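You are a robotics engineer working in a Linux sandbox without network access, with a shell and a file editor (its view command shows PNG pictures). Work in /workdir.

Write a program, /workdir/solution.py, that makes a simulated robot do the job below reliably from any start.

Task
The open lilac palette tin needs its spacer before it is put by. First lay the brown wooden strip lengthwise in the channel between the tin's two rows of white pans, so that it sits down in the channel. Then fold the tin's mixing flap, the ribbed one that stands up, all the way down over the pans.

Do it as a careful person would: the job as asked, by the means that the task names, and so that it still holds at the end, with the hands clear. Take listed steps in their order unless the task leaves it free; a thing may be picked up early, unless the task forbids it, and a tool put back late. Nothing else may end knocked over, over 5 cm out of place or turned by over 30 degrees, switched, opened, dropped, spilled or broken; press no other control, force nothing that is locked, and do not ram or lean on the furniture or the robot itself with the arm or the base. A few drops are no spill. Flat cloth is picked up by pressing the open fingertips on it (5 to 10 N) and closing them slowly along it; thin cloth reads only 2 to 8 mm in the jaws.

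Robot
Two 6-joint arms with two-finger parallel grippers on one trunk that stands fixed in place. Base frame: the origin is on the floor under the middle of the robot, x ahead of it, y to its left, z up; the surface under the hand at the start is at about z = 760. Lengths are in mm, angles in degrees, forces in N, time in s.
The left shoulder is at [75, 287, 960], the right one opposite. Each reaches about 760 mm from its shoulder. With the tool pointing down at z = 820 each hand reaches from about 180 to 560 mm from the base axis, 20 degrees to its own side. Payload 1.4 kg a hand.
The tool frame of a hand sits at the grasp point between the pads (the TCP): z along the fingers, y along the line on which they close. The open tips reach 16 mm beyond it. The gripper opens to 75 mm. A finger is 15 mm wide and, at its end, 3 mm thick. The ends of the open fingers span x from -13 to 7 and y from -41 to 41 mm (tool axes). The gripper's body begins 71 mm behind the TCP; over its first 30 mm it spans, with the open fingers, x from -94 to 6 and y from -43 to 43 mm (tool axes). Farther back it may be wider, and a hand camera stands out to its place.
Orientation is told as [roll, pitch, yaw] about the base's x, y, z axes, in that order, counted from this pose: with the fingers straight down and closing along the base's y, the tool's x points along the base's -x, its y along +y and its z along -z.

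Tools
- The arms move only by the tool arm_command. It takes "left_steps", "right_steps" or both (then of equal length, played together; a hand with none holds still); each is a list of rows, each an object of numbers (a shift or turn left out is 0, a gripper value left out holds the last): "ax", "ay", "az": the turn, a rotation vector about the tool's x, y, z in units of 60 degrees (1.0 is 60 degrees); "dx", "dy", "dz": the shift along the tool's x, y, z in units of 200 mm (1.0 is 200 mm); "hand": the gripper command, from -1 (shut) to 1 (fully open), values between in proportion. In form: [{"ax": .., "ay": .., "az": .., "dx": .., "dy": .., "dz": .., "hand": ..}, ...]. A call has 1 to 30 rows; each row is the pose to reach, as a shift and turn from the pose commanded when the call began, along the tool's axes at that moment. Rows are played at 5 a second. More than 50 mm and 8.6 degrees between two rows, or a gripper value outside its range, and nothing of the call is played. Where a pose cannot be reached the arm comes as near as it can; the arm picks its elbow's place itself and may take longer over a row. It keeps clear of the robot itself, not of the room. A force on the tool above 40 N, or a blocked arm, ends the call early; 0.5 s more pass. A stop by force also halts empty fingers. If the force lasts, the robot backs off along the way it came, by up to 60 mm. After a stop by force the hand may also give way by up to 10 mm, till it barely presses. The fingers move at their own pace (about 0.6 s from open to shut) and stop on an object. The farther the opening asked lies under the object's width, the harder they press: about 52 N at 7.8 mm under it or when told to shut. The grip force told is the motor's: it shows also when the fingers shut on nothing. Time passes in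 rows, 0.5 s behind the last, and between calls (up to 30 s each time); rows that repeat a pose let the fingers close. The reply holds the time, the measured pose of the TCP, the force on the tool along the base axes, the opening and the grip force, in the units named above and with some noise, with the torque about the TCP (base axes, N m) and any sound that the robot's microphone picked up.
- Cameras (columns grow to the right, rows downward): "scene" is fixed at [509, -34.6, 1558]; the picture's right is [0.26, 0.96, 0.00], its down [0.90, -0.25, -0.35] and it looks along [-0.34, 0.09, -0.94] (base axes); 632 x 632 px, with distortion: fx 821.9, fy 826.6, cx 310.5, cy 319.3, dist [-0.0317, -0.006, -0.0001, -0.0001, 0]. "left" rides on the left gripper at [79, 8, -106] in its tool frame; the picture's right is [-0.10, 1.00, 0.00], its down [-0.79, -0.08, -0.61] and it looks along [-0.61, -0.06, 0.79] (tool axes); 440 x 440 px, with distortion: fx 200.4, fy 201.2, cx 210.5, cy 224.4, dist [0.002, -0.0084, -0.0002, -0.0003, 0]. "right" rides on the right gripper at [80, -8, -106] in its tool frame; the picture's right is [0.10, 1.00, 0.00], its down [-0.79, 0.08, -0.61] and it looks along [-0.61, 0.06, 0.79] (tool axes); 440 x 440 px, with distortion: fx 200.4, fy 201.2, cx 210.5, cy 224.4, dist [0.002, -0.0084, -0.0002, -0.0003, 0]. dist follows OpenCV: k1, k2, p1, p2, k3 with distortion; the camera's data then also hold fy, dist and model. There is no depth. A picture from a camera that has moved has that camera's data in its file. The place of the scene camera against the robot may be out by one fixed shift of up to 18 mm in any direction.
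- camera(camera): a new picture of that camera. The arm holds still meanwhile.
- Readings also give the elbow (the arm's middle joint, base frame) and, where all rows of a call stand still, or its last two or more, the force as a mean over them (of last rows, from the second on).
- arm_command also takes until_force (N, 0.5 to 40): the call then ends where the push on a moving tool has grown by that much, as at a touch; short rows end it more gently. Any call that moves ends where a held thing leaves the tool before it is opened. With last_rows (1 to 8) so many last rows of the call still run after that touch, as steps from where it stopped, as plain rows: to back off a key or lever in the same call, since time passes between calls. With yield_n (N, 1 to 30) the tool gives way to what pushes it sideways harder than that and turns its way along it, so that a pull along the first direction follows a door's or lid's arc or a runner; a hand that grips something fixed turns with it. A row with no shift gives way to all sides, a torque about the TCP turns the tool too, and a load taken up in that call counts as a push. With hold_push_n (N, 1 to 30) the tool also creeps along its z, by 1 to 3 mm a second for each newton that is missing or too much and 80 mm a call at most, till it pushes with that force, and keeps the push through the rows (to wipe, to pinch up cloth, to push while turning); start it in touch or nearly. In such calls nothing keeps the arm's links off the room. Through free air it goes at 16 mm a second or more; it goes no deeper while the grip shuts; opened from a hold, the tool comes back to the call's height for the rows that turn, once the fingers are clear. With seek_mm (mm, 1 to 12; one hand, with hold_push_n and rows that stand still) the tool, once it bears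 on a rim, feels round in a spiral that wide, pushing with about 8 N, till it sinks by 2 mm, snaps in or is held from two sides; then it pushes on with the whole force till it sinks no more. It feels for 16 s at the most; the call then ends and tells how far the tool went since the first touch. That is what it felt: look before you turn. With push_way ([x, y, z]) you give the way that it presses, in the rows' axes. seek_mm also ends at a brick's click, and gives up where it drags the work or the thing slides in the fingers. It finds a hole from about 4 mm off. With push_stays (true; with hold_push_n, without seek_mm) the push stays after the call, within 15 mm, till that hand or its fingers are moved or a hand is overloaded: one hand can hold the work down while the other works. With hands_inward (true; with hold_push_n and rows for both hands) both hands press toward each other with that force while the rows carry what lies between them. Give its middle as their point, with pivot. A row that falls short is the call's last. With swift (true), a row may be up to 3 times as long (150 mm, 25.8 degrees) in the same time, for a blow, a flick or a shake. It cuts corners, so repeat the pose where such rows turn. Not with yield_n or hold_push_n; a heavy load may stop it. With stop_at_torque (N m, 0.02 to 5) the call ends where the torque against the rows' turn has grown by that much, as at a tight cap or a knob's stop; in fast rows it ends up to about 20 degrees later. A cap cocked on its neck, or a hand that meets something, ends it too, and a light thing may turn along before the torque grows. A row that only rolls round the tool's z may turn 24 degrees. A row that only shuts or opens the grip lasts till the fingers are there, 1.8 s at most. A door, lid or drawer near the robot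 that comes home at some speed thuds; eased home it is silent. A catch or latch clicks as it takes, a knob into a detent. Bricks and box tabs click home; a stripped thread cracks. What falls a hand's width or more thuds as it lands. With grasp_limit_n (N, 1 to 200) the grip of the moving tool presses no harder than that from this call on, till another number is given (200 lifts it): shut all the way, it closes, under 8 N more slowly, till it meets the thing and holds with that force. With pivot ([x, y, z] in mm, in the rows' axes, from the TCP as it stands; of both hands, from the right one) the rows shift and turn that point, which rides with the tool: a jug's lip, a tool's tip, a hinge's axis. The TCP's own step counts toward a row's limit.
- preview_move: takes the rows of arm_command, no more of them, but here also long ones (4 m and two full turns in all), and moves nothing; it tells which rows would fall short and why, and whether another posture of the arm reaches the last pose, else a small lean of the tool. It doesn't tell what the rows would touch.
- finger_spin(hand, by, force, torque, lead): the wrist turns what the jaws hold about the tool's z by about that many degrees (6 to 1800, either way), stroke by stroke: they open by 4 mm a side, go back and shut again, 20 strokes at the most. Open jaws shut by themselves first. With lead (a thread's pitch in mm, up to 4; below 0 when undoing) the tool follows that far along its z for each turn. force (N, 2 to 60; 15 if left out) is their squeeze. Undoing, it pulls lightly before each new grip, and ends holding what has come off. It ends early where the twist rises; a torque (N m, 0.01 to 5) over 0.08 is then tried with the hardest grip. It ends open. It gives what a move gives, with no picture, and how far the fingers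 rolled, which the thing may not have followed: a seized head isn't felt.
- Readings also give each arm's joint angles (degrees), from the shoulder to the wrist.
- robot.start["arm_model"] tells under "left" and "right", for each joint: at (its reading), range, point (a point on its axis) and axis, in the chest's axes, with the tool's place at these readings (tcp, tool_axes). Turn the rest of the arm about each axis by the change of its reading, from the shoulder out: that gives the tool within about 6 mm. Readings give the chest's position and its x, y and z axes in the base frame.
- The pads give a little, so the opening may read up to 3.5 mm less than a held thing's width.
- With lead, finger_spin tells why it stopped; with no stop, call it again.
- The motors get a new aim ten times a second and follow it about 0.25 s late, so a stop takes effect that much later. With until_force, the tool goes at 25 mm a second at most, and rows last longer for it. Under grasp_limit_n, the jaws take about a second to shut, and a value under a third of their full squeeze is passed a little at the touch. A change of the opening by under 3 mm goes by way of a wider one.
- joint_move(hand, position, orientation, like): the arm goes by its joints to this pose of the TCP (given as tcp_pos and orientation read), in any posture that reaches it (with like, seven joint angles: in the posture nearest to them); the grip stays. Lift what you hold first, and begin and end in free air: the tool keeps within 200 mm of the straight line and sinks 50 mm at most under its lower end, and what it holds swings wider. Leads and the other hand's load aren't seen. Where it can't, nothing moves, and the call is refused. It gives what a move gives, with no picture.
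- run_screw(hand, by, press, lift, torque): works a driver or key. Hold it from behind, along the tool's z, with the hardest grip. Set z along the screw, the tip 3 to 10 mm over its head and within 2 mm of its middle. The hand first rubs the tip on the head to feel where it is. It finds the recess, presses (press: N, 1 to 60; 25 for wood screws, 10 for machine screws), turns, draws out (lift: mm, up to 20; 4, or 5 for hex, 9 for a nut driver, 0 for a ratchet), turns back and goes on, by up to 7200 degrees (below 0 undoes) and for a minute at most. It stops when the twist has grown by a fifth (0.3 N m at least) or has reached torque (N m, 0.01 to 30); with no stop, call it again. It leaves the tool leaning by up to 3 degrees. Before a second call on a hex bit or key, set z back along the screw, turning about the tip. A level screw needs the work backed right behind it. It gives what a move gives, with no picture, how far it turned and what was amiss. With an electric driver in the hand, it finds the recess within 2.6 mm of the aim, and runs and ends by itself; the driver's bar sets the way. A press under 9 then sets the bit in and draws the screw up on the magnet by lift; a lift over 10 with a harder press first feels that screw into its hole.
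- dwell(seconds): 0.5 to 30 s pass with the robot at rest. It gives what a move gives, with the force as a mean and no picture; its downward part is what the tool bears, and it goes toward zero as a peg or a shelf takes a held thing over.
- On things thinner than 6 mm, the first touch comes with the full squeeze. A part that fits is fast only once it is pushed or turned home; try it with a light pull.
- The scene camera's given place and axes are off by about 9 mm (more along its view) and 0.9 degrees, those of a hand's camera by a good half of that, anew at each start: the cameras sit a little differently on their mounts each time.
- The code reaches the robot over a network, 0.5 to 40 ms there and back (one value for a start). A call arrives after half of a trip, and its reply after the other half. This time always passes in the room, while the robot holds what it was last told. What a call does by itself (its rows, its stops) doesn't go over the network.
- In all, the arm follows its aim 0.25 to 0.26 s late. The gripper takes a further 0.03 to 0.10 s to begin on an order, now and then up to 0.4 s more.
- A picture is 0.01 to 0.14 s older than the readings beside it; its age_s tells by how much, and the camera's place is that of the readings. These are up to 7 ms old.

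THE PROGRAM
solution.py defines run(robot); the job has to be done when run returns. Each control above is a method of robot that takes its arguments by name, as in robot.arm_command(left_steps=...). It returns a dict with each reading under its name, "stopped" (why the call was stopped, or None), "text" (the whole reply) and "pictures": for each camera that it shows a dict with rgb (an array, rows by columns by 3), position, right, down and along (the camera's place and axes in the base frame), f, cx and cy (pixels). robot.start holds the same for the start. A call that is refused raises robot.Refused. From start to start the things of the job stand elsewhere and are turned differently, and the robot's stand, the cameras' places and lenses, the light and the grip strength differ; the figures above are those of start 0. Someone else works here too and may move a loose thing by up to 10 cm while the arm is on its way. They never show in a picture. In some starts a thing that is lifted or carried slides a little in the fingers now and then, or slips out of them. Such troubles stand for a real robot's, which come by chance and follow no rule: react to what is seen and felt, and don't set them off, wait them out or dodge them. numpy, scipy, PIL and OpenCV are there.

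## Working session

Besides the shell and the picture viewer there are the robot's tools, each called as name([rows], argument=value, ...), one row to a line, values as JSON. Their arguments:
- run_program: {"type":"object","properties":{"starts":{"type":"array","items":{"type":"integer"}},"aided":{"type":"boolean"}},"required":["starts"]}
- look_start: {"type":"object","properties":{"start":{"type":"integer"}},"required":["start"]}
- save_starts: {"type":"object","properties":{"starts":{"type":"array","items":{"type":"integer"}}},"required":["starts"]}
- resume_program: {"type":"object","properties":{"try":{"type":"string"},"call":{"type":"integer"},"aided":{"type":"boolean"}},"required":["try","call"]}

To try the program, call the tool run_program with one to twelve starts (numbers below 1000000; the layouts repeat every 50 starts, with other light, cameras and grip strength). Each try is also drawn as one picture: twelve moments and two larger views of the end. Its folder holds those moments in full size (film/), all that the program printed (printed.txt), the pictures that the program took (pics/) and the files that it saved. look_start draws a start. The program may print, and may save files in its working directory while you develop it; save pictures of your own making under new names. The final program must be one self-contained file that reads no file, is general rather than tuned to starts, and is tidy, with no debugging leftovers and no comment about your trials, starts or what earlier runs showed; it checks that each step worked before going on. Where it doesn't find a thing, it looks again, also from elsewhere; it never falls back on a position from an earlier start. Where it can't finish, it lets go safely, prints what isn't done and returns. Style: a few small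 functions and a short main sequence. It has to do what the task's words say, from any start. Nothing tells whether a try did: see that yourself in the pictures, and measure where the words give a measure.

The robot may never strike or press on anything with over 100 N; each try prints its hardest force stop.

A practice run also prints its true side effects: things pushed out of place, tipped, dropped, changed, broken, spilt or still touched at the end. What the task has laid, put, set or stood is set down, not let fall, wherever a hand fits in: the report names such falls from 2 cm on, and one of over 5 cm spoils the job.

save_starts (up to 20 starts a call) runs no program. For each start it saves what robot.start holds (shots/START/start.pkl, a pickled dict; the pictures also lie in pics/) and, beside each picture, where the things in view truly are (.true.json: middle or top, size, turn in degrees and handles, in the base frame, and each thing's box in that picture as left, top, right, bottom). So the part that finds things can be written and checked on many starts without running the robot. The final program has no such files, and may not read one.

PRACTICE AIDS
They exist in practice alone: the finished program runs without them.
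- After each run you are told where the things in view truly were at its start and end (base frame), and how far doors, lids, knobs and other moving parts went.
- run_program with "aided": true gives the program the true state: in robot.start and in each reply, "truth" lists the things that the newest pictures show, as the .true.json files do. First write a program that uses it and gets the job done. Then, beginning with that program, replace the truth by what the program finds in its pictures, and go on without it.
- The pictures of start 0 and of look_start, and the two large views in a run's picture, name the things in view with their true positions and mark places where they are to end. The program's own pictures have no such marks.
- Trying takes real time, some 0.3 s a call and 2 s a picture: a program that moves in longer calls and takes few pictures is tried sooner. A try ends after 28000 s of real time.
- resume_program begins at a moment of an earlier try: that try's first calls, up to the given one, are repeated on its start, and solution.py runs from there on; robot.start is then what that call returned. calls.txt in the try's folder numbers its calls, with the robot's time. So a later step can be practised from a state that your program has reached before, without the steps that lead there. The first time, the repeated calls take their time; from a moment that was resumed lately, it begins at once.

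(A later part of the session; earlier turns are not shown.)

run_program(starts=[40,41,42,43,44,45,46,47,48,49])

```text
start 40: the program ran to its end; ended at 199 s after 117 calls; force stops 0; side effects: none; picture: runs/035_start40/film.png
truly, at the start (base frame, mm): wooden strip middle [392.0, 168.0, 766.0], turned -165.0 degrees; pan rack channel top [459.0, -5.0, 765.0], turned -90.0 degrees; mixing flap middle [419.0, -5.0, 809.0], turned to 100.0 degrees (shut 0.0, open 184.0); pan rack spring tab middle [430.0, -55.0, 769.0], turned to -1.3 degrees (shut -5.0, open 12.0); pan rack spring tab middle [430.0, -38.0, 769.0], turned to -1.3 degrees (shut -5.0, open 12.0); half pan middle [440.0, -55.0, 770.0], turned -90.0 degrees; pan rack spring tab middle [430.0, -22.0, 769.0], turned to -1.3 degrees (shut -5.0, open 12.0); half pan middle [440.0, -38.0, 770.0], turned -90.0 degrees; pan rack spring tab middle [430.0, -5.0, 769.0], turned to -1.3 degrees (shut -5.0, open 12.0); half pan middle [440.0, -22.0, 770.0], turned -90.0 degrees; half pan middle [440.0, -5.0, 770.0], turned -90.0 degrees; pan rack spring tab middle [430.0, 12.0, 769.0], turned to -1.3 degrees (shut -5.0, open 12.0); half pan middle [440.0, 12.0, 770.0], turned -90.0 degrees; pan rack spring tab middle [430.0, 28.0, 769.0], turned to -1.3 degrees (shut -5.0, open 12.0); half pan middle [477.0, -55.0, 770.0], turned -90.0 degrees; palette tin middle [459.0, -5.0, 769.0], turned -90.0 degrees
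truly, at the end (base frame, mm): wooden strip middle [462.0, -6.0, 770.0], turned 91.0 degrees; pan rack channel top [462.0, -7.0, 765.0], turned -89.0 degrees; mixing flap middle [461.0, -7.0, 777.0], turned to -0.0 degrees (shut 0.0, open 184.0); steel ruler middle [460.0, 540.0, 761.0], turned -89.0 degrees; pencil middle [505.0, 519.0, 763.0], turned -93.0 degrees; paint tube middle [602.0, -339.0, 769.0], turned -91.0 degrees; paint tube middle [612.0, -387.0, 769.0], turned -78.0 degrees; paint tube middle [607.0, -308.0, 769.0], turned -86.0 degrees; paint tube middle [602.0, -283.0, 769.0], turned -89.0 degrees; paint tube middle [604.0, -256.0, 769.0], turned -90.0 degrees; watercolour paper sheet middle [595.0, 500.0, 760.0]; paint tube middle [600.0, -224.0, 769.0], turned -87.0 degrees; half pan middle [443.0, 42.0, 770.0], turned -89.0 degrees; half pan middle [443.0, 26.0, 770.0], turned -89.0 degrees; half pan middle [480.0, 43.0, 770.0], turned -89.0 degrees; half pan middle [480.0, 27.0, 770.0], turned -89.0 degrees
truly, parts that move: mixing flap turns from 0 (shut) to 184 (open) degrees: 100 at the start, -0 to 100.1 on the way, -0 at the end; pan rack spring tab turns from -5 (shut) to 12 (open) degrees: -1.3 at the start, -1.3 to -1.3 on the way, -1.3 at the end; pan rack spring tab turns from -5 (shut) to 12 (open) degrees: -1.3 at the start, -1.3 to -1.3 on the way, -1.3 at the end; pan rack spring tab turns from -5 (shut) to 12 (open) degrees: -1.3 at the start, -1.3 to -1.3 on the way, -1.3 at the end; pan rack spring tab turns from -5 (shut) to 12 (open) degrees: -1.3 at the start, -1.3 to -1.3 on the way, -1.3 at the end; pan rack spring tab turns from -5 (shut) to 12 (open) degrees: -1.3 at the start, -1.3 to -1.3 on the way, -1.3 at the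 end; pan rack spring tab turns from -5 (shut) to 12 (open) degrees: -1.3 at the start, -1.3 to -1.3 on the way, -1.3 at the end; pan rack spring tab turns from -5 (shut) to 12 (open) degrees: -1.3 at the start, -1.3 to -1.3 on the way, -1.3 at the end
Done: the strip lies in the channel and the flap is down.

start 41: the program ran to its end; ended at 213 s after 121 calls; force stops 0; side effects: none; picture: runs/035_start41/film.png
truly, at the start (base frame, mm): wooden strip middle [404.0, 167.0, 765.0], turned -66.0 degrees; pan rack channel top [509.0, -5.0, 765.0], turned -90.0 degrees; mixing flap middle [469.0, -5.0, 809.0], turned to 100.0 degrees (shut 0.0, open 184.0); half pan middle [490.0, -55.0, 770.0], turned -90.0 degrees; half pan middle [490.0, -38.0, 770.0], turned -90.0 degrees; half pan middle [490.0, -22.0, 770.0], turned -90.0 degrees; half pan middle [490.0, -5.0, 770.0], turned -90.0 degrees; half pan middle [490.0, 12.0, 770.0], turned -90.0 degrees; half pan middle [490.0, 28.0, 770.0], turned -90.0 degrees; half pan middle [527.0, -55.0, 770.0], turned -90.0 degrees; palette tin middle [509.0, -5.0, 769.0], turned -90.0 degrees; pan rack middle [509.0, -5.0, 768.0], turned -90.0 degrees; half pan middle [527.0, -39.0, 770.0], turned -90.0 degrees; half pan middle [527.0, -22.0, 770.0], turned -90.0 degrees; half pan middle [490.0, 45.0, 770.0], turned -90.0 degrees; half pan middle [527.0, -5.0, 770.0], turned -90.0 degrees
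truly, at the end (base frame, mm): wooden strip middle [512.0, -7.0, 770.0], turned -89.0 degrees; pan rack channel top [512.0, -6.0, 765.0], turned -89.0 degrees; mixing flap middle [511.0, -5.0, 777.0], turned to -0.0 degrees (shut 0.0, open 184.0); steel ruler middle [510.0, 540.0, 761.0], turned -89.0 degrees; pencil middle [555.0, 519.0, 763.0], turned -93.0 degrees; paint tube middle [652.0, -283.0, 769.0], turned -89.0 degrees; paint tube middle [657.0, -308.0, 769.0], turned -86.0 degrees; paint tube middle [654.0, -256.0, 769.0], turned -90.0 degrees; watercolour paper sheet middle [645.0, 500.0, 760.0]; paint tube middle [650.0, -224.0, 769.0], turned -87.0 degrees
truly, parts that move: mixing flap turns from 0 (shut) to 184 (open) degrees: 100 at the start, -0 to 100.1 on the way, -0 at the end; pan rack spring tab turns from -5 (shut) to 12 (open) degrees: -1.3 at the start, -1.3 to -1.3 on the way, -1.3 at the end; pan rack spring tab turns from -5 (shut) to 12 (open) degrees: -1.3 at the start, -1.3 to -1.3 on the way, -1.3 at the end; pan rack spring tab turns from -5 (shut) to 12 (open) degrees: -1.3 at the start, -1.3 to -1.3 on the way, -1.3 at the end; pan rack spring tab turns from -5 (shut) to 12 (open) degrees: -1.3 at the start, -1.3 to -1.3 on the way, -1.3 at the end; palette lid turns from 0 (shut) to 180 (open) degrees: 180 at the start, 180 to 180 on the way, 180 at the end; pan rack spring tab turns from -5 (shut) to 12 (open) degrees: -1.3 at the start, -1.3 to -1.3 on the way, -1.3 at the end; pan rack spring tab turns from -5 (shut) to 12 (open) degrees: -1.3 at the start, -1.3 to -1.3 on the way, -1.3 at the end
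Done: the strip lies in the channel and the flap is down.

start 42: the program ran to its end; ended at 251 s after 139 calls; force stops 0; side effects: none; picture: runs/035_start42/film.png
truly, at the start (base frame, mm): wooden strip middle [362.0, 115.0, 765.0], turned -83.0 degrees; pan rack channel top [459.0, -55.0, 765.0], turned -90.0 degrees; mixing flap middle [419.0, -55.0, 809.0], turned to 100.0 degrees (shut 0.0, open 184.0); half pan middle [440.0, -105.0, 770.0], turned -90.0 degrees; half pan middle [440.0, -88.0, 770.0], turned -90.0 degrees; half pan middle [440.0, -72.0, 770.0], turned -90.0 degrees; half pan middle [477.0, -105.0, 770.0], turned -90.0 degrees; half pan middle [440.0, -55.0, 770.0], turned -90.0 degrees; half pan middle [477.0, -88.0, 770.0], turned -90.0 degrees; half pan middle [477.0, -72.0, 770.0], turned -90.0 degrees; half pan middle [440.0, -38.0, 770.0], turned -90.0 degrees; palette tin middle [459.0, -55.0, 769.0], turned -90.0 degrees; pan rack middle [459.0, -55.0, 768.0], turned -90.0 degrees; half pan middle [440.0, -5.0, 770.0], turned -90.0 degrees; half pan middle [477.0, -55.0, 770.0], turned -90.0 degrees; half pan middle [440.0, -22.0, 770.0], turned -90.0 degrees
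truly, at the end (base frame, mm): wooden strip middle [460.0, -51.0, 770.0], turned -93.0 degrees; pan rack channel top [460.0, -54.0, 765.0], turned -93.0 degrees; mixing flap middle [462.0, -54.0, 777.0], turned to -0.0 degrees (shut 0.0, open 184.0); steel ruler middle [460.0, 490.0, 761.0], turned -89.0 degrees; pencil middle [505.0, 469.0, 763.0], turned -93.0 degrees; paint tube middle [602.0, -389.0, 769.0], turned -91.0 degrees; paint tube middle [603.0, -413.0, 769.0], turned -86.0 degrees; paint tube middle [607.0, -358.0, 769.0], turned -86.0 degrees; paint tube middle [604.0, -306.0, 769.0], turned -90.0 degrees; watercolour paper sheet middle [595.0, 450.0, 760.0]; paint tube middle [600.0, -274.0, 769.0], turned -87.0 degrees; paint tube middle [612.0, -437.0, 769.0], turned -78.0 degrees; eraser middle [515.0, 620.0, 766.0], turned -65.0 degrees; half pan middle [477.0, -72.0, 770.0], turned -93.0 degrees; tube cap middle [638.0, -272.0, 774.0], turned -87.0 degrees; tube cap middle [649.0, -429.0, 774.0], turned -78.0 degrees
truly, parts that move: mixing flap turns from 0 (shut) to 184 (open) degrees: 100 at the start, -0 to 100.5 on the way, -0 at the end; pan rack spring tab turns from -5 (shut) to 12 (open) degrees: -1.3 at the start, -1.3 to -1.3 on the way, -1.3 at the end; palette lid turns from 0 (shut) to 180 (open) degrees: 180 at the start, 180 to 180 on the way, 180 at the end; pan rack spring tab turns from -5 (shut) to 12 (open) degrees: -1.3 at the start, -1.3 to -1.3 on the way, -1.3 at the end; pan rack spring tab turns from -5 (shut) to 12 (open) degrees: -1.3 at the start, -1.3 to -1.3 on the way, -1.3 at the end; pan rack spring tab turns from -5 (shut) to 12 (open) degrees: -1.3 at the start, -1.3 to -1.3 on the way, -1.3 at the end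; pan rack spring tab turns from -5 (shut) to 12 (open) degrees: -1.3 at the start, -1.3 to -1.3 on the way, -1.3 at the end; pan rack spring tab turns from -5 (shut) to 12 (open) degrees: -0.9 at the start, -0.9 to -0.9 on the way, -0.9 at the end
Done: the strip lies in the channel and the flap is down.

start 43: the program ran to its end; ended at 136 s after 75 calls; force stops 0; side effects: none; picture: runs/035_start43/film.png
truly, at the start (base frame, mm): wooden strip middle [388.0, 59.0, 766.0], turned 26.0 degrees; pan rack channel top [459.0, -105.0, 765.0], turned -90.0 degrees; mixing flap middle [419.0, -105.0, 809.0], turned to 100.0 degrees (shut 0.0, open 184.0); half pan middle [440.0, -55.0, 770.0], turned -90.0 degrees; half pan middle [440.0, -72.0, 770.0], turned -90.0 degrees; half pan middle [477.0, -55.0, 770.0], turned -90.0 degrees; half pan middle [440.0, -88.0, 770.0], turned -90.0 degrees; half pan middle [440.0, -155.0, 770.0], turned -90.0 degrees; half pan middle [477.0, -72.0, 770.0], turned -90.0 degrees; half pan middle [440.0, -105.0, 770.0], turned -90.0 degrees; half pan middle [440.0, -138.0, 770.0], turned -90.0 degrees; half pan middle [477.0, -88.0, 770.0], turned -90.0 degrees; half pan middle [440.0, -122.0, 770.0], turned -90.0 degrees; palette tin middle [459.0, -105.0, 769.0], turned -90.0 degrees; pan rack middle [459.0, -105.0, 768.0], turned -90.0 degrees; half pan middle [477.0, -155.0, 770.0], turned -90.0 degrees
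truly, at the end (base frame, mm): wooden strip middle [459.0, -107.0, 770.0], turned 91.0 degrees; pan rack channel top [460.0, -106.0, 765.0], turned -89.0 degrees; mixing flap middle [461.0, -105.0, 777.0], turned to -0.0 degrees (shut 0.0, open 184.0); steel ruler middle [460.0, 440.0, 761.0], turned -89.0 degrees; pencil middle [505.0, 419.0, 763.0], turned -93.0 degrees; half pan middle [479.0, -156.0, 770.0], turned -89.0 degrees; half pan middle [478.0, -139.0, 770.0], turned -89.0 degrees; eraser middle [515.0, 570.0, 766.0], turned -65.0 degrees; paint tube middle [602.0, -383.0, 769.0], turned -89.0 degrees; paint tube middle [600.0, -324.0, 769.0], turned -87.0 degrees; half pan middle [478.0, -123.0, 770.0], turned -89.0 degrees; paint tube middle [604.0, -356.0, 769.0], turned -90.0 degrees; watercolour paper sheet middle [595.0, 400.0, 760.0]; pan rack middle [460.0, -106.0, 768.0], turned -89.0 degrees; palette tin middle [461.0, -105.0, 769.0], turned -89.0 degrees; paint tube middle [607.0, -408.0, 769.0], turned -86.0 degrees
truly, parts that move: mixing flap turns from 0 (shut) to 184 (open) degrees: 100 at the start, -0 to 100.2 on the way, -0 at the end; pan rack spring tab turns from -5 (shut) to 12 (open) degrees: -1.3 at the start, -1.3 to -1.3 on the way, -1.3 at the end; pan rack spring tab turns from -5 (shut) to 12 (open) degrees: -1.3 at the start, -1.3 to -1.3 on the way, -1.3 at the end; pan rack spring tab turns from -5 (shut) to 12 (open) degrees: -1.3 at the start, -1.3 to -1.3 on the way, -1.3 at the end; palette lid turns from 0 (shut) to 180 (open) degrees: 180 at the start, 180 to 180 on the way, 180 at the end; pan rack spring tab turns from -5 (shut) to 12 (open) degrees: -1.3 at the start, -1.3 to -1.3 on the way, -1.3 at the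 end; pan rack spring tab turns from -5 (shut) to 12 (open) degrees: -1.3 at the start, -1.3 to -1.3 on the way, -1.3 at the end; pan rack spring tab turns from -5 (shut) to 12 (open) degrees: -1.3 at the start, -1.3 to -1.3 on the way, -1.3 at the end
Done: the strip lies in the channel and the flap is down.

start 44: the program ran to its end; ended at 178 s after 112 calls; force stops 0; side effects: none; picture: runs/035_start44/film.png
truly, at the start (base frame, mm): wooden strip middle [412.0, 162.0, 765.0], turned 160.0 degrees; pan rack channel top [509.0, -5.0, 765.0], turned -90.0 degrees; mixing flap middle [469.0, -5.0, 809.0], turned to 100.0 degrees (shut 0.0, open 184.0); half pan middle [490.0, 45.0, 770.0], turned -90.0 degrees; half pan middle [490.0, 28.0, 770.0], turned -90.0 degrees; half pan middle [490.0, 12.0, 770.0], turned -90.0 degrees; half pan middle [527.0, 45.0, 770.0], turned -90.0 degrees; half pan middle [490.0, -5.0, 770.0], turned -90.0 degrees; half pan middle [527.0, 28.0, 770.0], turned -90.0 degrees; half pan middle [527.0, 12.0, 770.0], turned -90.0 degrees; half pan middle [490.0, -22.0, 770.0], turned -90.0 degrees; palette tin middle [509.0, -5.0, 769.0], turned -90.0 degrees; pan rack middle [509.0, -5.0, 768.0], turned -90.0 degrees; half pan middle [527.0, -5.0, 770.0], turned -90.0 degrees; half pan middle [490.0, -38.0, 770.0], turned -90.0 degrees; half pan middle [527.0, -22.0, 770.0], turned -90.0 degrees
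truly, at the end (base frame, mm): wooden strip middle [509.0, -7.0, 770.0], turned 89.0 degrees; pan rack channel top [509.0, -7.0, 765.0], turned -90.0 degrees; mixing flap middle [508.0, -6.0, 777.0], turned to -0.0 degrees (shut 0.0, open 184.0); steel ruler middle [510.0, 540.0, 761.0], turned -89.0 degrees; pencil middle [555.0, 519.0, 763.0], turned -93.0 degrees; paint tube middle [653.0, -363.0, 769.0], turned -86.0 degrees; paint tube middle [652.0, -339.0, 769.0], turned -91.0 degrees; paint tube middle [652.0, -283.0, 769.0], turned -89.0 degrees; paint tube middle [657.0, -308.0, 769.0], turned -86.0 degrees; paint tube middle [662.0, -387.0, 769.0], turned -78.0 degrees; paint tube middle [654.0, -256.0, 769.0], turned -90.0 degrees; watercolour paper sheet middle [645.0, 500.0, 760.0]; paint tube middle [650.0, -224.0, 769.0], turned -87.0 degrees; half pan middle [491.0, 43.0, 770.0], turned -90.0 degrees; half pan middle [491.0, 27.0, 770.0], turned -90.0 degrees; tube cap middle [692.0, -256.0, 774.0], turned -90.0 degrees
truly, parts that move: mixing flap turns from 0 (shut) to 184 (open) degrees: 100 at the start, -0 to 100.1 on the way, -0 at the end; pan rack spring tab turns from -5 (shut) to 12 (open) degrees: -1.3 at the start, -1.3 to -1.3 on the way, -1.3 at the end; pan rack spring tab turns from -5 (shut) to 12 (open) degrees: -1.3 at the start, -1.3 to -1.3 on the way, -1.3 at the end; pan rack spring tab turns from -5 (shut) to 12 (open) degrees: -1.3 at the start, -1.3 to -1.3 on the way, -1.3 at the end; pan rack spring tab turns from -5 (shut) to 12 (open) degrees: -1.3 at the start, -1.3 to -1.3 on the way, -1.3 at the end; pan rack spring tab turns from -5 (shut) to 12 (open) degrees: -1.3 at the start, -1.3 to -1.3 on the way, -1.3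 at the end; pan rack spring tab turns from -5 (shut) to 12 (open) degrees: -1.3 at the start, -1.3 to -1.3 on the way, -1.3 at the end; pan rack spring tab turns from -5 (shut) to 12 (open) degrees: -1.3 at the start, -1.3 to -1.3 on the way, -1.3 at the end
Done: the strip lies in the channel and the flap is down.

start 45: the program ran to its end; ended at 144 s after 77 calls; force stops 0; side effects: none; picture: runs/035_start45/film.png
truly, at the start (base frame, mm): wooden strip middle [443.0, 80.0, 766.0], turned -146.0 degrees; pan rack channel top [509.0, -105.0, 765.0], turned -90.0 degrees; mixing flap middle [469.0, -105.0, 809.0], turned to 100.0 degrees (shut 0.0, open 184.0); half pan middle [490.0, -155.0, 770.0], turned -90.0 degrees; half pan middle [490.0, -138.0, 770.0], turned -90.0 degrees; half pan middle [490.0, -122.0, 770.0], turned -90.0 degrees; half pan middle [527.0, -155.0, 770.0], turned -90.0 degrees; half pan middle [490.0, -105.0, 770.0], turned -90.0 degrees; half pan middle [527.0, -139.0, 770.0], turned -90.0 degrees; half pan middle [490.0, -88.0, 770.0], turned -90.0 degrees; half pan middle [527.0, -122.0, 770.0], turned -90.0 degrees; palette tin middle [509.0, -105.0, 769.0], turned -90.0 degrees; pan rack middle [509.0, -105.0, 768.0], turned -90.0 degrees; half pan middle [527.0, -105.0, 770.0], turned -90.0 degrees; half pan middle [490.0, -72.0, 770.0], turned -90.0 degrees; half pan middle [527.0, -88.0, 770.0], turned -90.0 degrees
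truly, at the end (base frame, mm): wooden strip middle [509.0, -105.0, 770.0], turned -91.0 degrees; pan rack channel top [509.0, -107.0, 765.0], turned -91.0 degrees; mixing flap middle [508.0, -106.0, 777.0], turned to -0.0 degrees (shut 0.0, open 184.0); steel ruler middle [510.0, 440.0, 761.0], turned -89.0 degrees; pencil middle [555.0, 419.0, 763.0], turned -93.0 degrees; half pan middle [526.0, -157.0, 770.0], turned -91.0 degrees; eraser middle [565.0, 570.0, 766.0], turned -65.0 degrees; palette tin middle [508.0, -106.0, 769.0], turned -91.0 degrees; paint tube middle [652.0, -383.0, 769.0], turned -89.0 degrees; paint tube middle [650.0, -324.0, 769.0], turned -87.0 degrees; watercolour paper sheet middle [645.0, 400.0, 760.0]; paint tube middle [654.0, -356.0, 769.0], turned -90.0 degrees; paint tube middle [652.0, -439.0, 769.0], turned -91.0 degrees; paint tube middle [657.0, -408.0, 769.0], turned -86.0 degrees; paint tube middle [653.0, -463.0, 769.0], turned -86.0 degrees; paint tube middle [662.0, -487.0, 769.0], turned -78.0 degrees
truly, parts that move: mixing flap turns from 0 (shut) to 184 (open) degrees: 100 at the start, -0 to 100.2 on the way, -0 at the end; pan rack spring tab turns from -5 (shut) to 12 (open) degrees: -1.3 at the start, -1.3 to -1.3 on the way, -1.3 at the end; palette lid turns from 0 (shut) to 180 (open) degrees: 180 at the start, 180 to 180 on the way, 180 at the end; pan rack spring tab turns from -5 (shut) to 12 (open) degrees: -1.3 at the start, -1.3 to -1.3 on the way, -1.3 at the end; pan rack spring tab turns from -5 (shut) to 12 (open) degrees: -1.3 at the start, -1.3 to -1.3 on the way, -1.3 at the end; pan rack spring tab turns from -5 (shut) to 12 (open) degrees: -1.3 at the start, -1.3 to -1.3 on the way, -1.3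 at the end; pan rack spring tab turns from -5 (shut) to 12 (open) degrees: -1.3 at the start, -1.3 to -1.3 on the way, -1.3 at the end; pan rack spring tab turns from -5 (shut) to 12 (open) degrees: -1.3 at the start, -1.3 to -1.3 on the way, -1.3 at the end
Done: the strip lies in the channel and the flap is down.

start 46: the program ran to its end; ended at 172 s after 111 calls; force stops 0; side effects: none; picture: runs/035_start46/film.png
truly, at the start (base frame, mm): wooden strip middle [368.0, 127.0, 765.0], turned -21.0 degrees; pan rack channel top [459.0, -55.0, 765.0], turned -90.0 degrees; mixing flap middle [419.0, -55.0, 809.0], turned to 100.0 degrees (shut 0.0, open 184.0); pan rack spring tab middle [430.0, -105.0, 769.0], turned to -1.3 degrees (shut -5.0, open 12.0); pan rack spring tab middle [430.0, -88.0, 769.0], turned to -1.3 degrees (shut -5.0, open 12.0); pan rack spring tab middle [430.0, -5.0, 769.0], turned to -1.3 degrees (shut -5.0, open 12.0); half pan middle [440.0, -105.0, 770.0], turned -90.0 degrees; pan rack spring tab middle [430.0, -72.0, 769.0], turned to -1.3 degrees (shut -5.0, open 12.0); half pan middle [440.0, -88.0, 770.0], turned -90.0 degrees; half pan middle [440.0, -5.0, 770.0], turned -90.0 degrees; pan rack spring tab middle [430.0, -22.0, 769.0], turned to -1.3 degrees (shut -5.0, open 12.0); half pan middle [440.0, -72.0, 770.0], turned -90.0 degrees; pan rack spring tab middle [430.0, -55.0, 769.0], turned to -1.3 degrees (shut -5.0, open 12.0); half pan middle [440.0, -22.0, 770.0], turned -90.0 degrees; half pan middle [440.0, -55.0, 770.0], turned -90.0 degrees; pan rack spring tab middle [430.0, -38.0, 769.0], turned to -1.3 degrees (shut -5.0, open 12.0)
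truly, at the end (base frame, mm): wooden strip middle [461.0, -52.0, 770.0], turned -90.0 degrees; pan rack channel top [461.0, -56.0, 765.0], turned -90.0 degrees; mixing flap middle [461.0, -55.0, 777.0], turned to -0.0 degrees (shut 0.0, open 184.0); steel ruler middle [460.0, 490.0, 761.0], turned -89.0 degrees; pencil middle [505.0, 469.0, 763.0], turned -93.0 degrees; paint tube middle [602.0, -389.0, 769.0], turned -91.0 degrees; paint tube middle [602.0, -333.0, 769.0], turned -89.0 degrees; paint tube middle [603.0, -413.0, 769.0], turned -86.0 degrees; paint tube middle [607.0, -358.0, 769.0], turned -86.0 degrees; paint tube middle [604.0, -306.0, 769.0], turned -90.0 degrees; watercolour paper sheet middle [595.0, 450.0, 760.0]; paint tube middle [600.0, -274.0, 769.0], turned -87.0 degrees; paint tube middle [612.0, -437.0, 769.0], turned -78.0 degrees; eraser middle [515.0, 620.0, 766.0], turned -65.0 degrees; half pan middle [479.0, -72.0, 770.0], turned -90.0 degrees; tube cap middle [638.0, -272.0, 774.0], turned -87.0 degrees
truly, parts that move: mixing flap turns from 0 (shut) to 184 (open) degrees: 100 at the start, -0 to 100.1 on the way, -0 at the end; pan rack spring tab turns from -5 (shut) to 12 (open) degrees: -1.3 at the start, -1.3 to -1.3 on the way, -1.3 at the end; pan rack spring tab turns from -5 (shut) to 12 (open) degrees: -1.3 at the start, -1.3 to -1.3 on the way, -1.3 at the end; pan rack spring tab turns from -5 (shut) to 12 (open) degrees: -1.3 at the start, -1.3 to -1.3 on the way, -1.3 at the end; pan rack spring tab turns from -5 (shut) to 12 (open) degrees: -1.3 at the start, -1.3 to -1.3 on the way, -1.3 at the end; pan rack spring tab turns from -5 (shut) to 12 (open) degrees: -1.3 at the start, -1.3 to -1.3 on the way,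 -1.3 at the end; pan rack spring tab turns from -5 (shut) to 12 (open) degrees: -1.3 at the start, -1.3 to -1.3 on the way, -1.3 at the end; pan rack spring tab turns from -5 (shut) to 12 (open) degrees: -1.3 at the start, -1.3 to -1.3 on the way, -1.3 at the end
Done: the strip lies in the channel and the flap is down.

start 47: the program ran to its end; ended at 177 s after 112 calls; force stops 0; side effects: none; picture: runs/035_start47/film.png
truly, at the start (base frame, mm): wooden strip middle [335.0, 102.0, 765.0], turned 120.0 degrees; pan rack channel top [459.0, -55.0, 765.0], turned -90.0 degrees; mixing flap middle [419.0, -55.0, 809.0], turned to 100.0 degrees (shut 0.0, open 184.0); half pan middle [440.0, -88.0, 770.0], turned -90.0 degrees; half pan middle [440.0, -72.0, 770.0], turned -90.0 degrees; half pan middle [440.0, -5.0, 770.0], turned -90.0 degrees; half pan middle [440.0, -55.0, 770.0], turned -90.0 degrees; half pan middle [440.0, -22.0, 770.0], turned -90.0 degrees; half pan middle [440.0, -38.0, 770.0], turned -90.0 degrees; half pan middle [477.0, -105.0, 770.0], turned -90.0 degrees; half pan middle [477.0, -88.0, 770.0], turned -90.0 degrees; palette tin middle [459.0, -55.0, 769.0], turned -90.0 degrees; pan rack middle [459.0, -55.0, 768.0], turned -90.0 degrees; half pan middle [477.0, -72.0, 770.0], turned -90.0 degrees; half pan middle [477.0, -5.0, 770.0], turned -90.0 degrees; half pan middle [477.0, -55.0, 770.0], turned -90.0 degrees
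truly, at the end (base frame, mm): wooden strip middle [464.0, -51.0, 770.0], turned 90.0 degrees; pan rack channel top [464.0, -53.0, 765.0], turned -90.0 degrees; mixing flap middle [466.0, -53.0, 777.0], turned to -0.0 degrees (shut 0.0, open 184.0); steel ruler middle [460.0, 490.0, 761.0], turned -89.0 degrees; pencil middle [505.0, 469.0, 763.0], turned -93.0 degrees; paint tube middle [602.0, -333.0, 769.0], turned -89.0 degrees; paint tube middle [602.0, -389.0, 769.0], turned -91.0 degrees; paint tube middle [603.0, -413.0, 769.0], turned -86.0 degrees; paint tube middle [607.0, -358.0, 769.0], turned -86.0 degrees; paint tube middle [604.0, -306.0, 769.0], turned -90.0 degrees; watercolour paper sheet middle [595.0, 450.0, 760.0]; paint tube middle [600.0, -274.0, 769.0], turned -87.0 degrees; paint tube middle [612.0, -437.0, 769.0], turned -78.0 degrees; eraser middle [515.0, 620.0, 766.0], turned -65.0 degrees; tube cap middle [642.0, -306.0, 774.0], turned -90.0 degrees; tube cap middle [638.0, -272.0, 774.0], turned -87.0 degrees
truly, parts that move: mixing flap turns from 0 (shut) to 184 (open) degrees: 100 at the start, -0 to 100.2 on the way, -0 at the end; pan rack spring tab turns from -5 (shut) to 12 (open) degrees: -1.3 at the start, -1.3 to -1.3 on the way, -1.3 at the end; palette lid turns from 0 (shut) to 180 (open) degrees: 180 at the start, 180 to 180 on the way, 180 at the end; pan rack spring tab turns from -5 (shut) to 12 (open) degrees: -1.3 at the start, -1.3 to -1.3 on the way, -1.3 at the end; pan rack spring tab turns from -5 (shut) to 12 (open) degrees: -1.3 at the start, -1.3 to -1.3 on the way, -1.3 at the end; pan rack spring tab turns from -5 (shut) to 12 (open) degrees: -1.3 at the start, -1.3 to -1.3 on the way, -1.3 at the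 end; pan rack spring tab turns from -5 (shut) to 12 (open) degrees: -1.3 at the start, -1.3 to -1.3 on the way, -1.3 at the end; pan rack spring tab turns from -5 (shut) to 12 (open) degrees: -1.3 at the start, -1.3 to -1.3 on the way, -1.3 at the end
Done: the strip lies in the channel and the flap is down.

start 48: the program ran to its end; ended at 135 s after 73 calls; force stops 0; side effects: none; picture: runs/035_start48/film.png
truly, at the start (base frame, mm): wooden strip middle [355.0, 137.0, 765.0], turned 36.0 degrees; pan rack channel top [459.0, -55.0, 765.0], turned -90.0 degrees; mixing flap middle [419.0, -55.0, 809.0], turned to 100.0 degrees (shut 0.0, open 184.0); half pan middle [440.0, -105.0, 770.0], turned -90.0 degrees; half pan middle [440.0, -72.0, 770.0], turned -90.0 degrees; half pan middle [440.0, -55.0, 770.0], turned -90.0 degrees; half pan middle [440.0, -38.0, 770.0], turned -90.0 degrees; half pan middle [440.0, -22.0, 770.0], turned -90.0 degrees; palette tin middle [459.0, -55.0, 769.0], turned -90.0 degrees; pan rack middle [459.0, -55.0, 768.0], turned -90.0 degrees; half pan middle [477.0, -105.0, 770.0], turned -90.0 degrees; half pan middle [477.0, -88.0, 770.0], turned -90.0 degrees; half pan middle [477.0, -72.0, 770.0], turned -90.0 degrees; half pan middle [440.0, -5.0, 770.0], turned -90.0 degrees; half pan middle [477.0, -55.0, 770.0], turned -90.0 degrees; half pan middle [477.0, -38.0, 770.0], turned -90.0 degrees
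truly, at the end (base frame, mm): wooden strip middle [460.0, -54.0, 770.0], turned 91.0 degrees; pan rack channel top [460.0, -56.0, 765.0], turned -89.0 degrees; mixing flap middle [460.0, -55.0, 777.0], turned to -0.0 degrees (shut 0.0, open 184.0); steel ruler middle [460.0, 490.0, 761.0], turned -89.0 degrees; pencil middle [505.0, 469.0, 763.0], turned -93.0 degrees; paint tube middle [602.0, -333.0, 769.0], turned -89.0 degrees; paint tube middle [602.0, -389.0, 769.0], turned -91.0 degrees; paint tube middle [603.0, -413.0, 769.0], turned -86.0 degrees; paint tube middle [607.0, -358.0, 769.0], turned -86.0 degrees; paint tube middle [604.0, -306.0, 769.0], turned -90.0 degrees; watercolour paper sheet middle [595.0, 450.0, 760.0]; half pan middle [479.0, -105.0, 770.0], turned -89.0 degrees; paint tube middle [600.0, -274.0, 769.0], turned -87.0 degrees; paint tube middle [612.0, -437.0, 769.0], turned -78.0 degrees; half pan middle [479.0, -89.0, 770.0], turned -89.0 degrees; eraser middle [515.0, 620.0, 766.0], turned -65.0 degrees
truly, parts that move: mixing flap turns from 0 (shut) to 184 (open) degrees: 100 at the start, -0 to 100.1 on the way, -0 at the end; palette lid turns from 0 (shut) to 180 (open) degrees: 180 at the start, 180 to 180 on the way, 180 at the end; pan rack spring tab turns from -5 (shut) to 12 (open) degrees: -1.3 at the start, -1.3 to -1.3 on the way, -1.3 at the end; pan rack spring tab turns from -5 (shut) to 12 (open) degrees: -1.3 at the start, -1.3 to -1.3 on the way, -1.3 at the end; pan rack spring tab turns from -5 (shut) to 12 (open) degrees: -1.3 at the start, -1.3 to -1.3 on the way, -1.3 at the end; pan rack spring tab turns from -5 (shut) to 12 (open) degrees: -1.3 at the start, -1.3 to -1.3 on the way, -1.3 at the end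; pan rack spring tab turns from -5 (shut) to 12 (open) degrees: -1.3 at the start, -1.3 to -1.3 on the way, -1.3 at the end; pan rack spring tab turns from -5 (shut) to 12 (open) degrees: -1.3 at the start, -1.3 to -1.3 on the way, -1.3 at the end
Done: the strip lies in the channel and the flap is down.

start 49: the program ran to its end; ended at 132 s after 75 calls; force stops 0; side effects: none; picture: runs/035_start49/film.png
truly, at the start (base frame, mm): wooden strip middle [432.0, 114.0, 765.0], turned 58.0 degrees; pan rack channel top [509.0, -55.0, 765.0], turned -90.0 degrees; mixing flap middle [469.0, -55.0, 809.0], turned to 100.0 degrees (shut 0.0, open 184.0); pan rack spring tab middle [480.0, -105.0, 769.0], turned to -1.3 degrees (shut -5.0, open 12.0); half pan middle [490.0, -105.0, 770.0], turned -90.0 degrees; pan rack spring tab middle [480.0, -88.0, 769.0], turned to -1.3 degrees (shut -5.0, open 12.0); half pan middle [490.0, -88.0, 770.0], turned -90.0 degrees; pan rack spring tab middle [480.0, -72.0, 769.0], turned to -1.3 degrees (shut -5.0, open 12.0); half pan middle [490.0, -72.0, 770.0], turned -90.0 degrees; pan rack spring tab middle [480.0, -55.0, 769.0], turned to -1.3 degrees (shut -5.0, open 12.0); half pan middle [490.0, -55.0, 770.0], turned -90.0 degrees; half pan middle [527.0, -105.0, 770.0], turned -90.0 degrees; pan rack spring tab middle [480.0, -38.0, 769.0], turned to -1.3 degrees (shut -5.0, open 12.0); half pan middle [527.0, -89.0, 770.0], turned -90.0 degrees; pan rack spring tab middle [537.0, -105.0, 769.0], turned to -1.3 degrees (shut -5.0, open 12.0); half pan middle [490.0, -38.0, 770.0], turned -90.0 degrees
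truly, at the end (base frame, mm): wooden strip middle [512.0, -55.0, 770.0], turned 90.0 degrees; pan rack channel top [512.0, -56.0, 765.0], turned -90.0 degrees; mixing flap middle [510.0, -55.0, 777.0], turned to -0.0 degrees (shut 0.0, open 184.0); steel ruler middle [510.0, 490.0, 761.0], turned -89.0 degrees; pencil middle [555.0, 469.0, 763.0], turned -93.0 degrees; paint tube middle [652.0, -389.0, 769.0], turned -91.0 degrees; paint tube middle [652.0, -333.0, 769.0], turned -89.0 degrees; paint tube middle [653.0, -413.0, 769.0], turned -86.0 degrees; paint tube middle [657.0, -358.0, 769.0], turned -86.0 degrees; paint tube middle [654.0, -306.0, 769.0], turned -90.0 degrees; watercolour paper sheet middle [645.0, 450.0, 760.0]; paint tube middle [650.0, -274.0, 769.0], turned -87.0 degrees; paint tube middle [662.0, -437.0, 769.0], turned -78.0 degrees; eraser middle [565.0, 620.0, 766.0], turned -65.0 degrees; palette tin middle [510.0, -55.0, 769.0], turned -90.0 degrees
truly, parts that move: mixing flap turns from 0 (shut) to 184 (open) degrees: 100 at the start, -0 to 100.2 on the way, -0 at the end; pan rack spring tab turns from -5 (shut) to 12 (open) degrees: -1.3 at the start, -1.3 to -1.3 on the way, -1.3 at the end; pan rack spring tab turns from -5 (shut) to 12 (open) degrees: -1.3 at the start, -1.3 to -1.3 on the way, -1.3 at the end; pan rack spring tab turns from -5 (shut) to 12 (open) degrees: -1.3 at the start, -1.3 to -1.3 on the way, -1.3 at the end; pan rack spring tab turns from -5 (shut) to 12 (open) degrees: -1.3 at the start, -1.3 to -1.3 on the way, -1.3 at the end; pan rack spring tab turns from -5 (shut) to 12 (open) degrees: -1.3 at the start, -1.3 to -1.3 on the way, -1.3 at the end; pan rack spring tab turns from -5 (shut) to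 12 (open) degrees: -1.3 at the start, -1.3 to -1.3 on the way, -1.3 at the end; pan rack spring tab turns from -5 (shut) to 12 (open) degrees: -1.3 at the start, -1.3 to -1.3 on the way, -1.3 at the end
Done: the strip lies in the channel and the flap is down.
```

View /workdir/runs/035_start42/film.png

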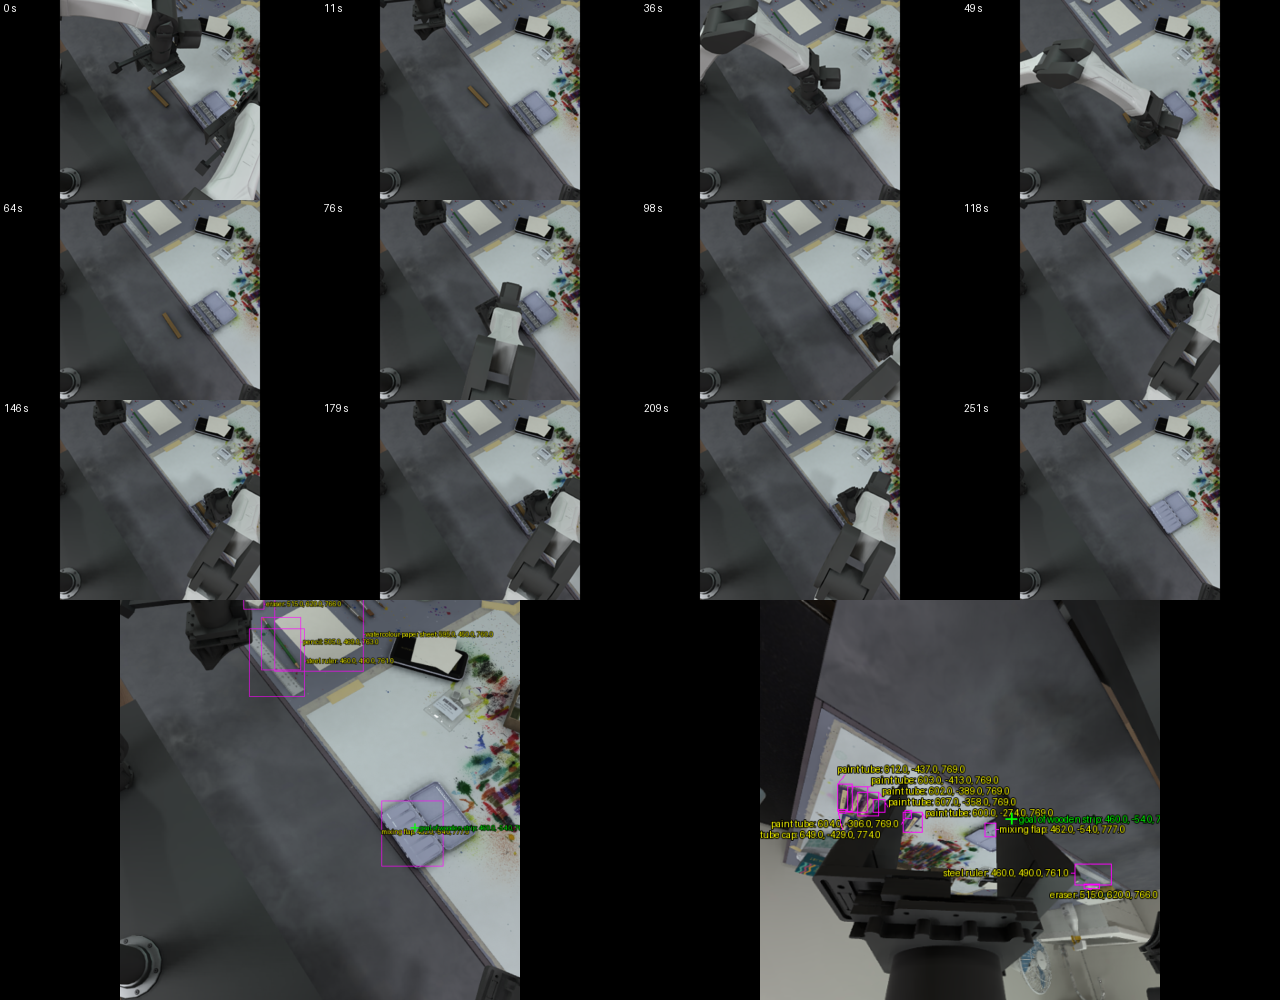

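View /workdir/runs/035_start47/film.png

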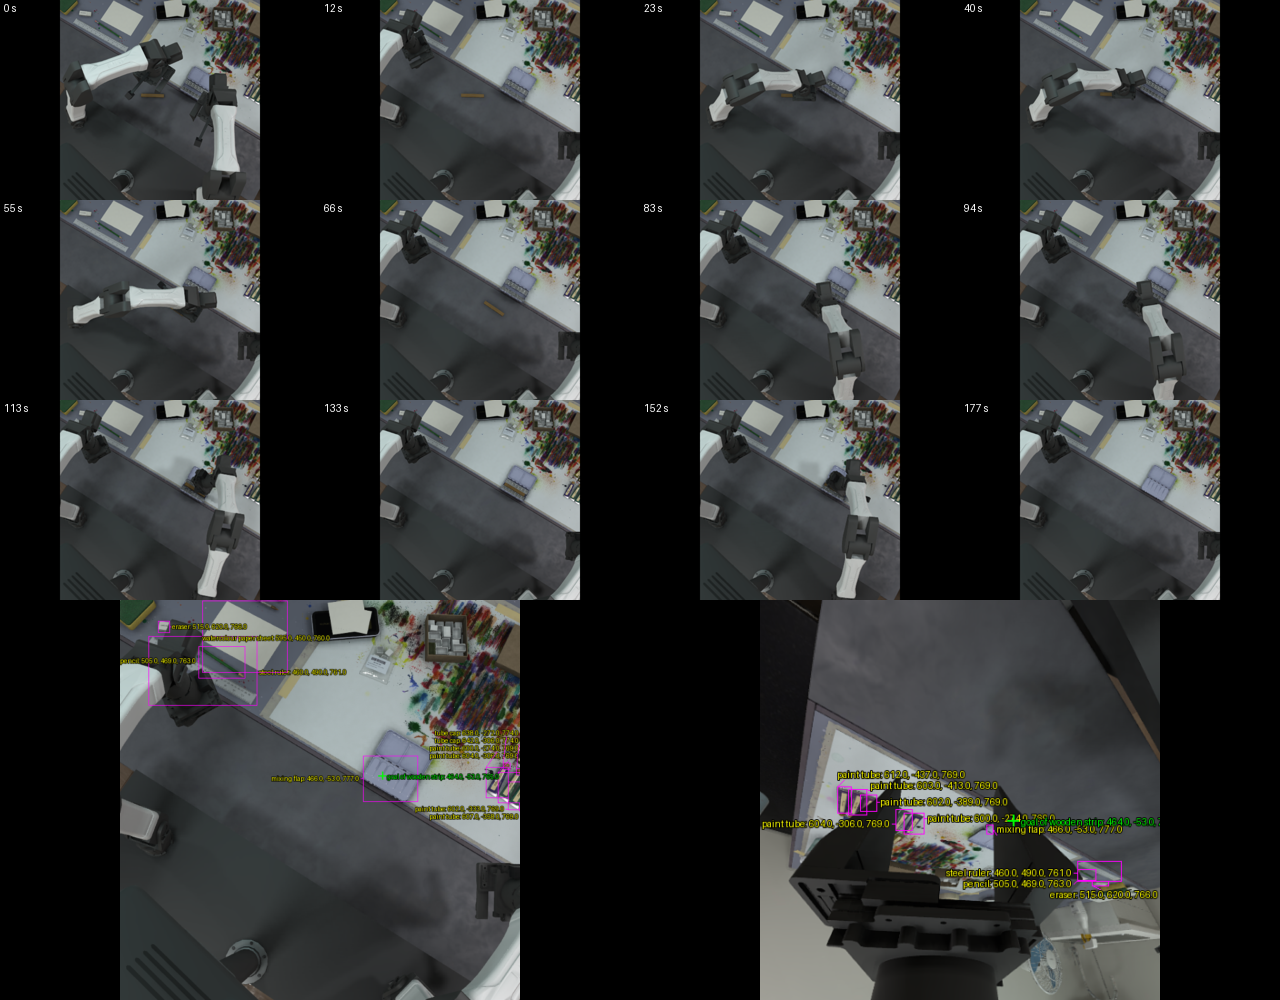

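```bash
cd /workdir && for s in 40 41 42 43 44 45 46 47 48 49; do echo "== $s"; cat runs/035_start$s/printed.txt; ls runs/035_start$s | tr '\n' ' '; echo; done; head -30 runs/035_start42/calls.txt | cut -c1-220
```

```text
== 40
Done: the strip lies in the channel and the flap is down.
calls.txt film film.png pics printed.txt solution.py 
== 41
Done: the strip lies in the channel and the flap is down.
calls.txt film film.png pics printed.txt solution.py 
== 42
Done: the strip lies in the channel and the flap is down.
calls.txt film film.png pics printed.txt solution.py 
== 43
Done: the strip lies in the channel and the flap is down.
calls.txt film film.png pics printed.txt solution.py 
== 44
Done: the strip lies in the channel and the flap is down.
calls.txt film film.png pics printed.txt solution.py 
== 45
Done: the strip lies in the channel and the flap is down.
calls.txt film film.png pics printed.txt solution.py 
== 46
Done: the strip lies in the channel and the flap is down.
calls.txt film film.png pics printed.txt solution.py 
== 47
Done: the strip lies in the channel and the flap is down.
calls.txt film film.png pics printed.txt solution.py 
== 48
Done: the strip lies in the channel and the flap is down.
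calls.txt film film.png pics printed.txt solution.py 
== 49
Done: the strip lies in the channel and the flap is down.
calls.txt film film.png pics printed.txt solution.py 
1 2.9 s arm_command
2 4.8 s arm_command
3 4.8 s camera
4 8.1 s arm_command
5 8.1 s camera
6 8.6 s camera
7 11.4 s arm_command
8 11.4 s camera
9 14.8 s arm_command
10 15.7 s arm_command
11 15.7 s camera
12 21.9 s arm_command
13 22.0 s camera
14 27.8 s arm_command
15 27.8 s camera
16 28.7 s arm_command
17 29.4 s arm_command
18 30.1 s arm_command
19 30.9 s arm_command
20 36.4 s arm_command
21 37.5 s arm_command
22 38.5 s arm_command
23 38.5 s camera
24 38.8 s camera
25 40.1 s arm_command
26 42.1 s arm_command
27 42.8 s arm_command
28 43.6 s arm_command
29 44.3 s arm_command
30 45.0 s arm_command
```

```bash
cd /workdir && sed -n 60,139p runs/035_start42/calls.txt | awk '{printf "%s:%s:%s  ", $1,$2,substr($4,1,3)}'; echo; ls runs/035_start42/pics | grep png | tr '\n' ' '; echo; ls runs/035_start42/film; grep -n "^def " fin/d_job.py
```

```text
60:91.3:arm  61:92.2:arm  62:92.2:cam  63:92.5:cam  64:93.8:arm  65:96.4:arm  66:97.7:arm  67:99.2:arm  68:99.3:cam  69:105.8:arm  70:105.8:cam  71:111.8:arm  72:111.8:cam  73:117.7:arm  74:117.7:cam  75:121.8:arm  76:121.8:cam  77:126.0:arm  78:126.0:cam  79:130.2:arm  80:130.3:cam  81:134.4:arm  82:140.4:arm  83:140.4:cam  84:146.4:arm  85:146.4:cam  86:150.5:arm  87:150.5:cam  88:154.7:arm  89:154.7:cam  90:158.8:arm  91:158.8:cam  92:162.8:arm  93:168.7:arm  94:168.8:cam  95:174.7:arm  96:174.7:cam  97:179.0:arm  98:179.0:cam  99:183.1:arm  100:183.1:cam  101:187.2:arm  102:187.2:cam  103:191.4:arm  104:191.4:cam  105:193.0:arm  106:194.6:arm  107:195.3:arm  108:198.2:arm  109:198.3:cam  110:201.5:arm  111:201.5:cam  112:202.1:cam  113:203.2:arm  114:209.2:arm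  115:214.5:arm  116:214.5:cam  117:220.2:arm  118:225.5:arm  119:226.2:arm  120:227.0:arm  121:227.7:arm  122:228.4:arm  123:229.1:arm  124:229.9:arm  125:229.9:cam  126:231.9:arm  127:232.7:arm  128:233.8:arm  129:234.8:arm  130:239.7:arm  131:243.1:arm  132:243.8:arm  133:244.5:arm  134:245.2:arm  135:247.0:arm  136:247.7:arm  137:248.6:arm  138:248.6:cam  139:251.2:arm  
000_left.png 000_right.png 000_scene.png 003_scene.png 005_right.png 006_right.png 009_scene.png 012_left.png 015_left.png 018_left.png 027_left.png 028_scene.png 049_scene.png 051_right.png 052_right.png 055_scene.png 059_right.png 062_right.png 065_right.png 074_right.png 075_scene.png 081_right.png 084_right.png 087_right.png 090_right.png 092_right.png 095_right.png 097_right.png 101_right.png 104_right.png 106_right.png 109_right.png 111_right.png 115_right.png 117_right.png 120_right.png 122_right.png 124_right.png 127_right.png 132_scene.png 134_right.png 135_right.png 140_right.png 150_right.png 164_right.png 
00_0s.png
01_11s.png
02_36s.png
03_49s.png
04_64s.png
05_76s.png
06_98s.png
07_118s.png
08_146s.png
09_179s.png
10_209s.png
11_251s.png
8:def rise(hand, z=TRAVEL_Z):
17:def park(hand):
26:def flap_pose(angle):
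31:def flap_gap(poses, tin, opening, stance=None):
43:def off_tin(point, tin):
49:def route(hand, start, goal, tin):
73:def scene_view(robot):
77:def lookouts(robot, hands):
90:def tin_in(view):
96:def look_down(hand, tin):
102:def survey_tin(hand, tin):
109:def find_tin(robot, hands):
121:def tin_moved(robot, rough):
127:def strip_in(view):
137:def find_strip(robot, hands):
146:def covered(view, colour, tin, xs):
154:def press_pose(strip, z, turn, roll):
161:def carry_goal(hand, tin):
167:def both_ways(strip):
171:def choose_grip(hands, strip, tin, failed=(), grips=GRIPS):
193:def open_ways(hands, strip, tin, tried):
207:def choose_drag(hands, strip, tin, tried):
227:def approach(hand, strip, pose_over, opening, heights):
246:def drag(strip, hand, turn, roll, way):
257:def close_on(hand, strip, height):
274:def pick(hand, strip):
292:def carry(hand, tin):
299:def let_go(hand):
312:def sight(hand, tin, held):
323:def channel_pose(tin, held, x, z, roll, dip):
329:def ends_of(hand, tin, held):
334:def near_end_in(hand, seen, depth):
339:def line_up(hand, seen, x, roll):
352:def dip_corner(hand, seen, x, roll):
366:def slide_in(hand, seen, roll):
372:def insert(hand, tin, held):
393:def bring(hand, tin, held):
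408:def fetch(robot, hands, tin, rough, failed, dragged):
429:def over_channel(tin, z, x=0):
433:def close_up(hand, tin):
439:def hover(hand, tin, opening, heights):
450:def pull_out(hand, tin):
460:def press_home(hand, tin):
473:def lay_strip(robot, hands):
492:def fold_flap(hand, tin):
515:def run(robot):
```

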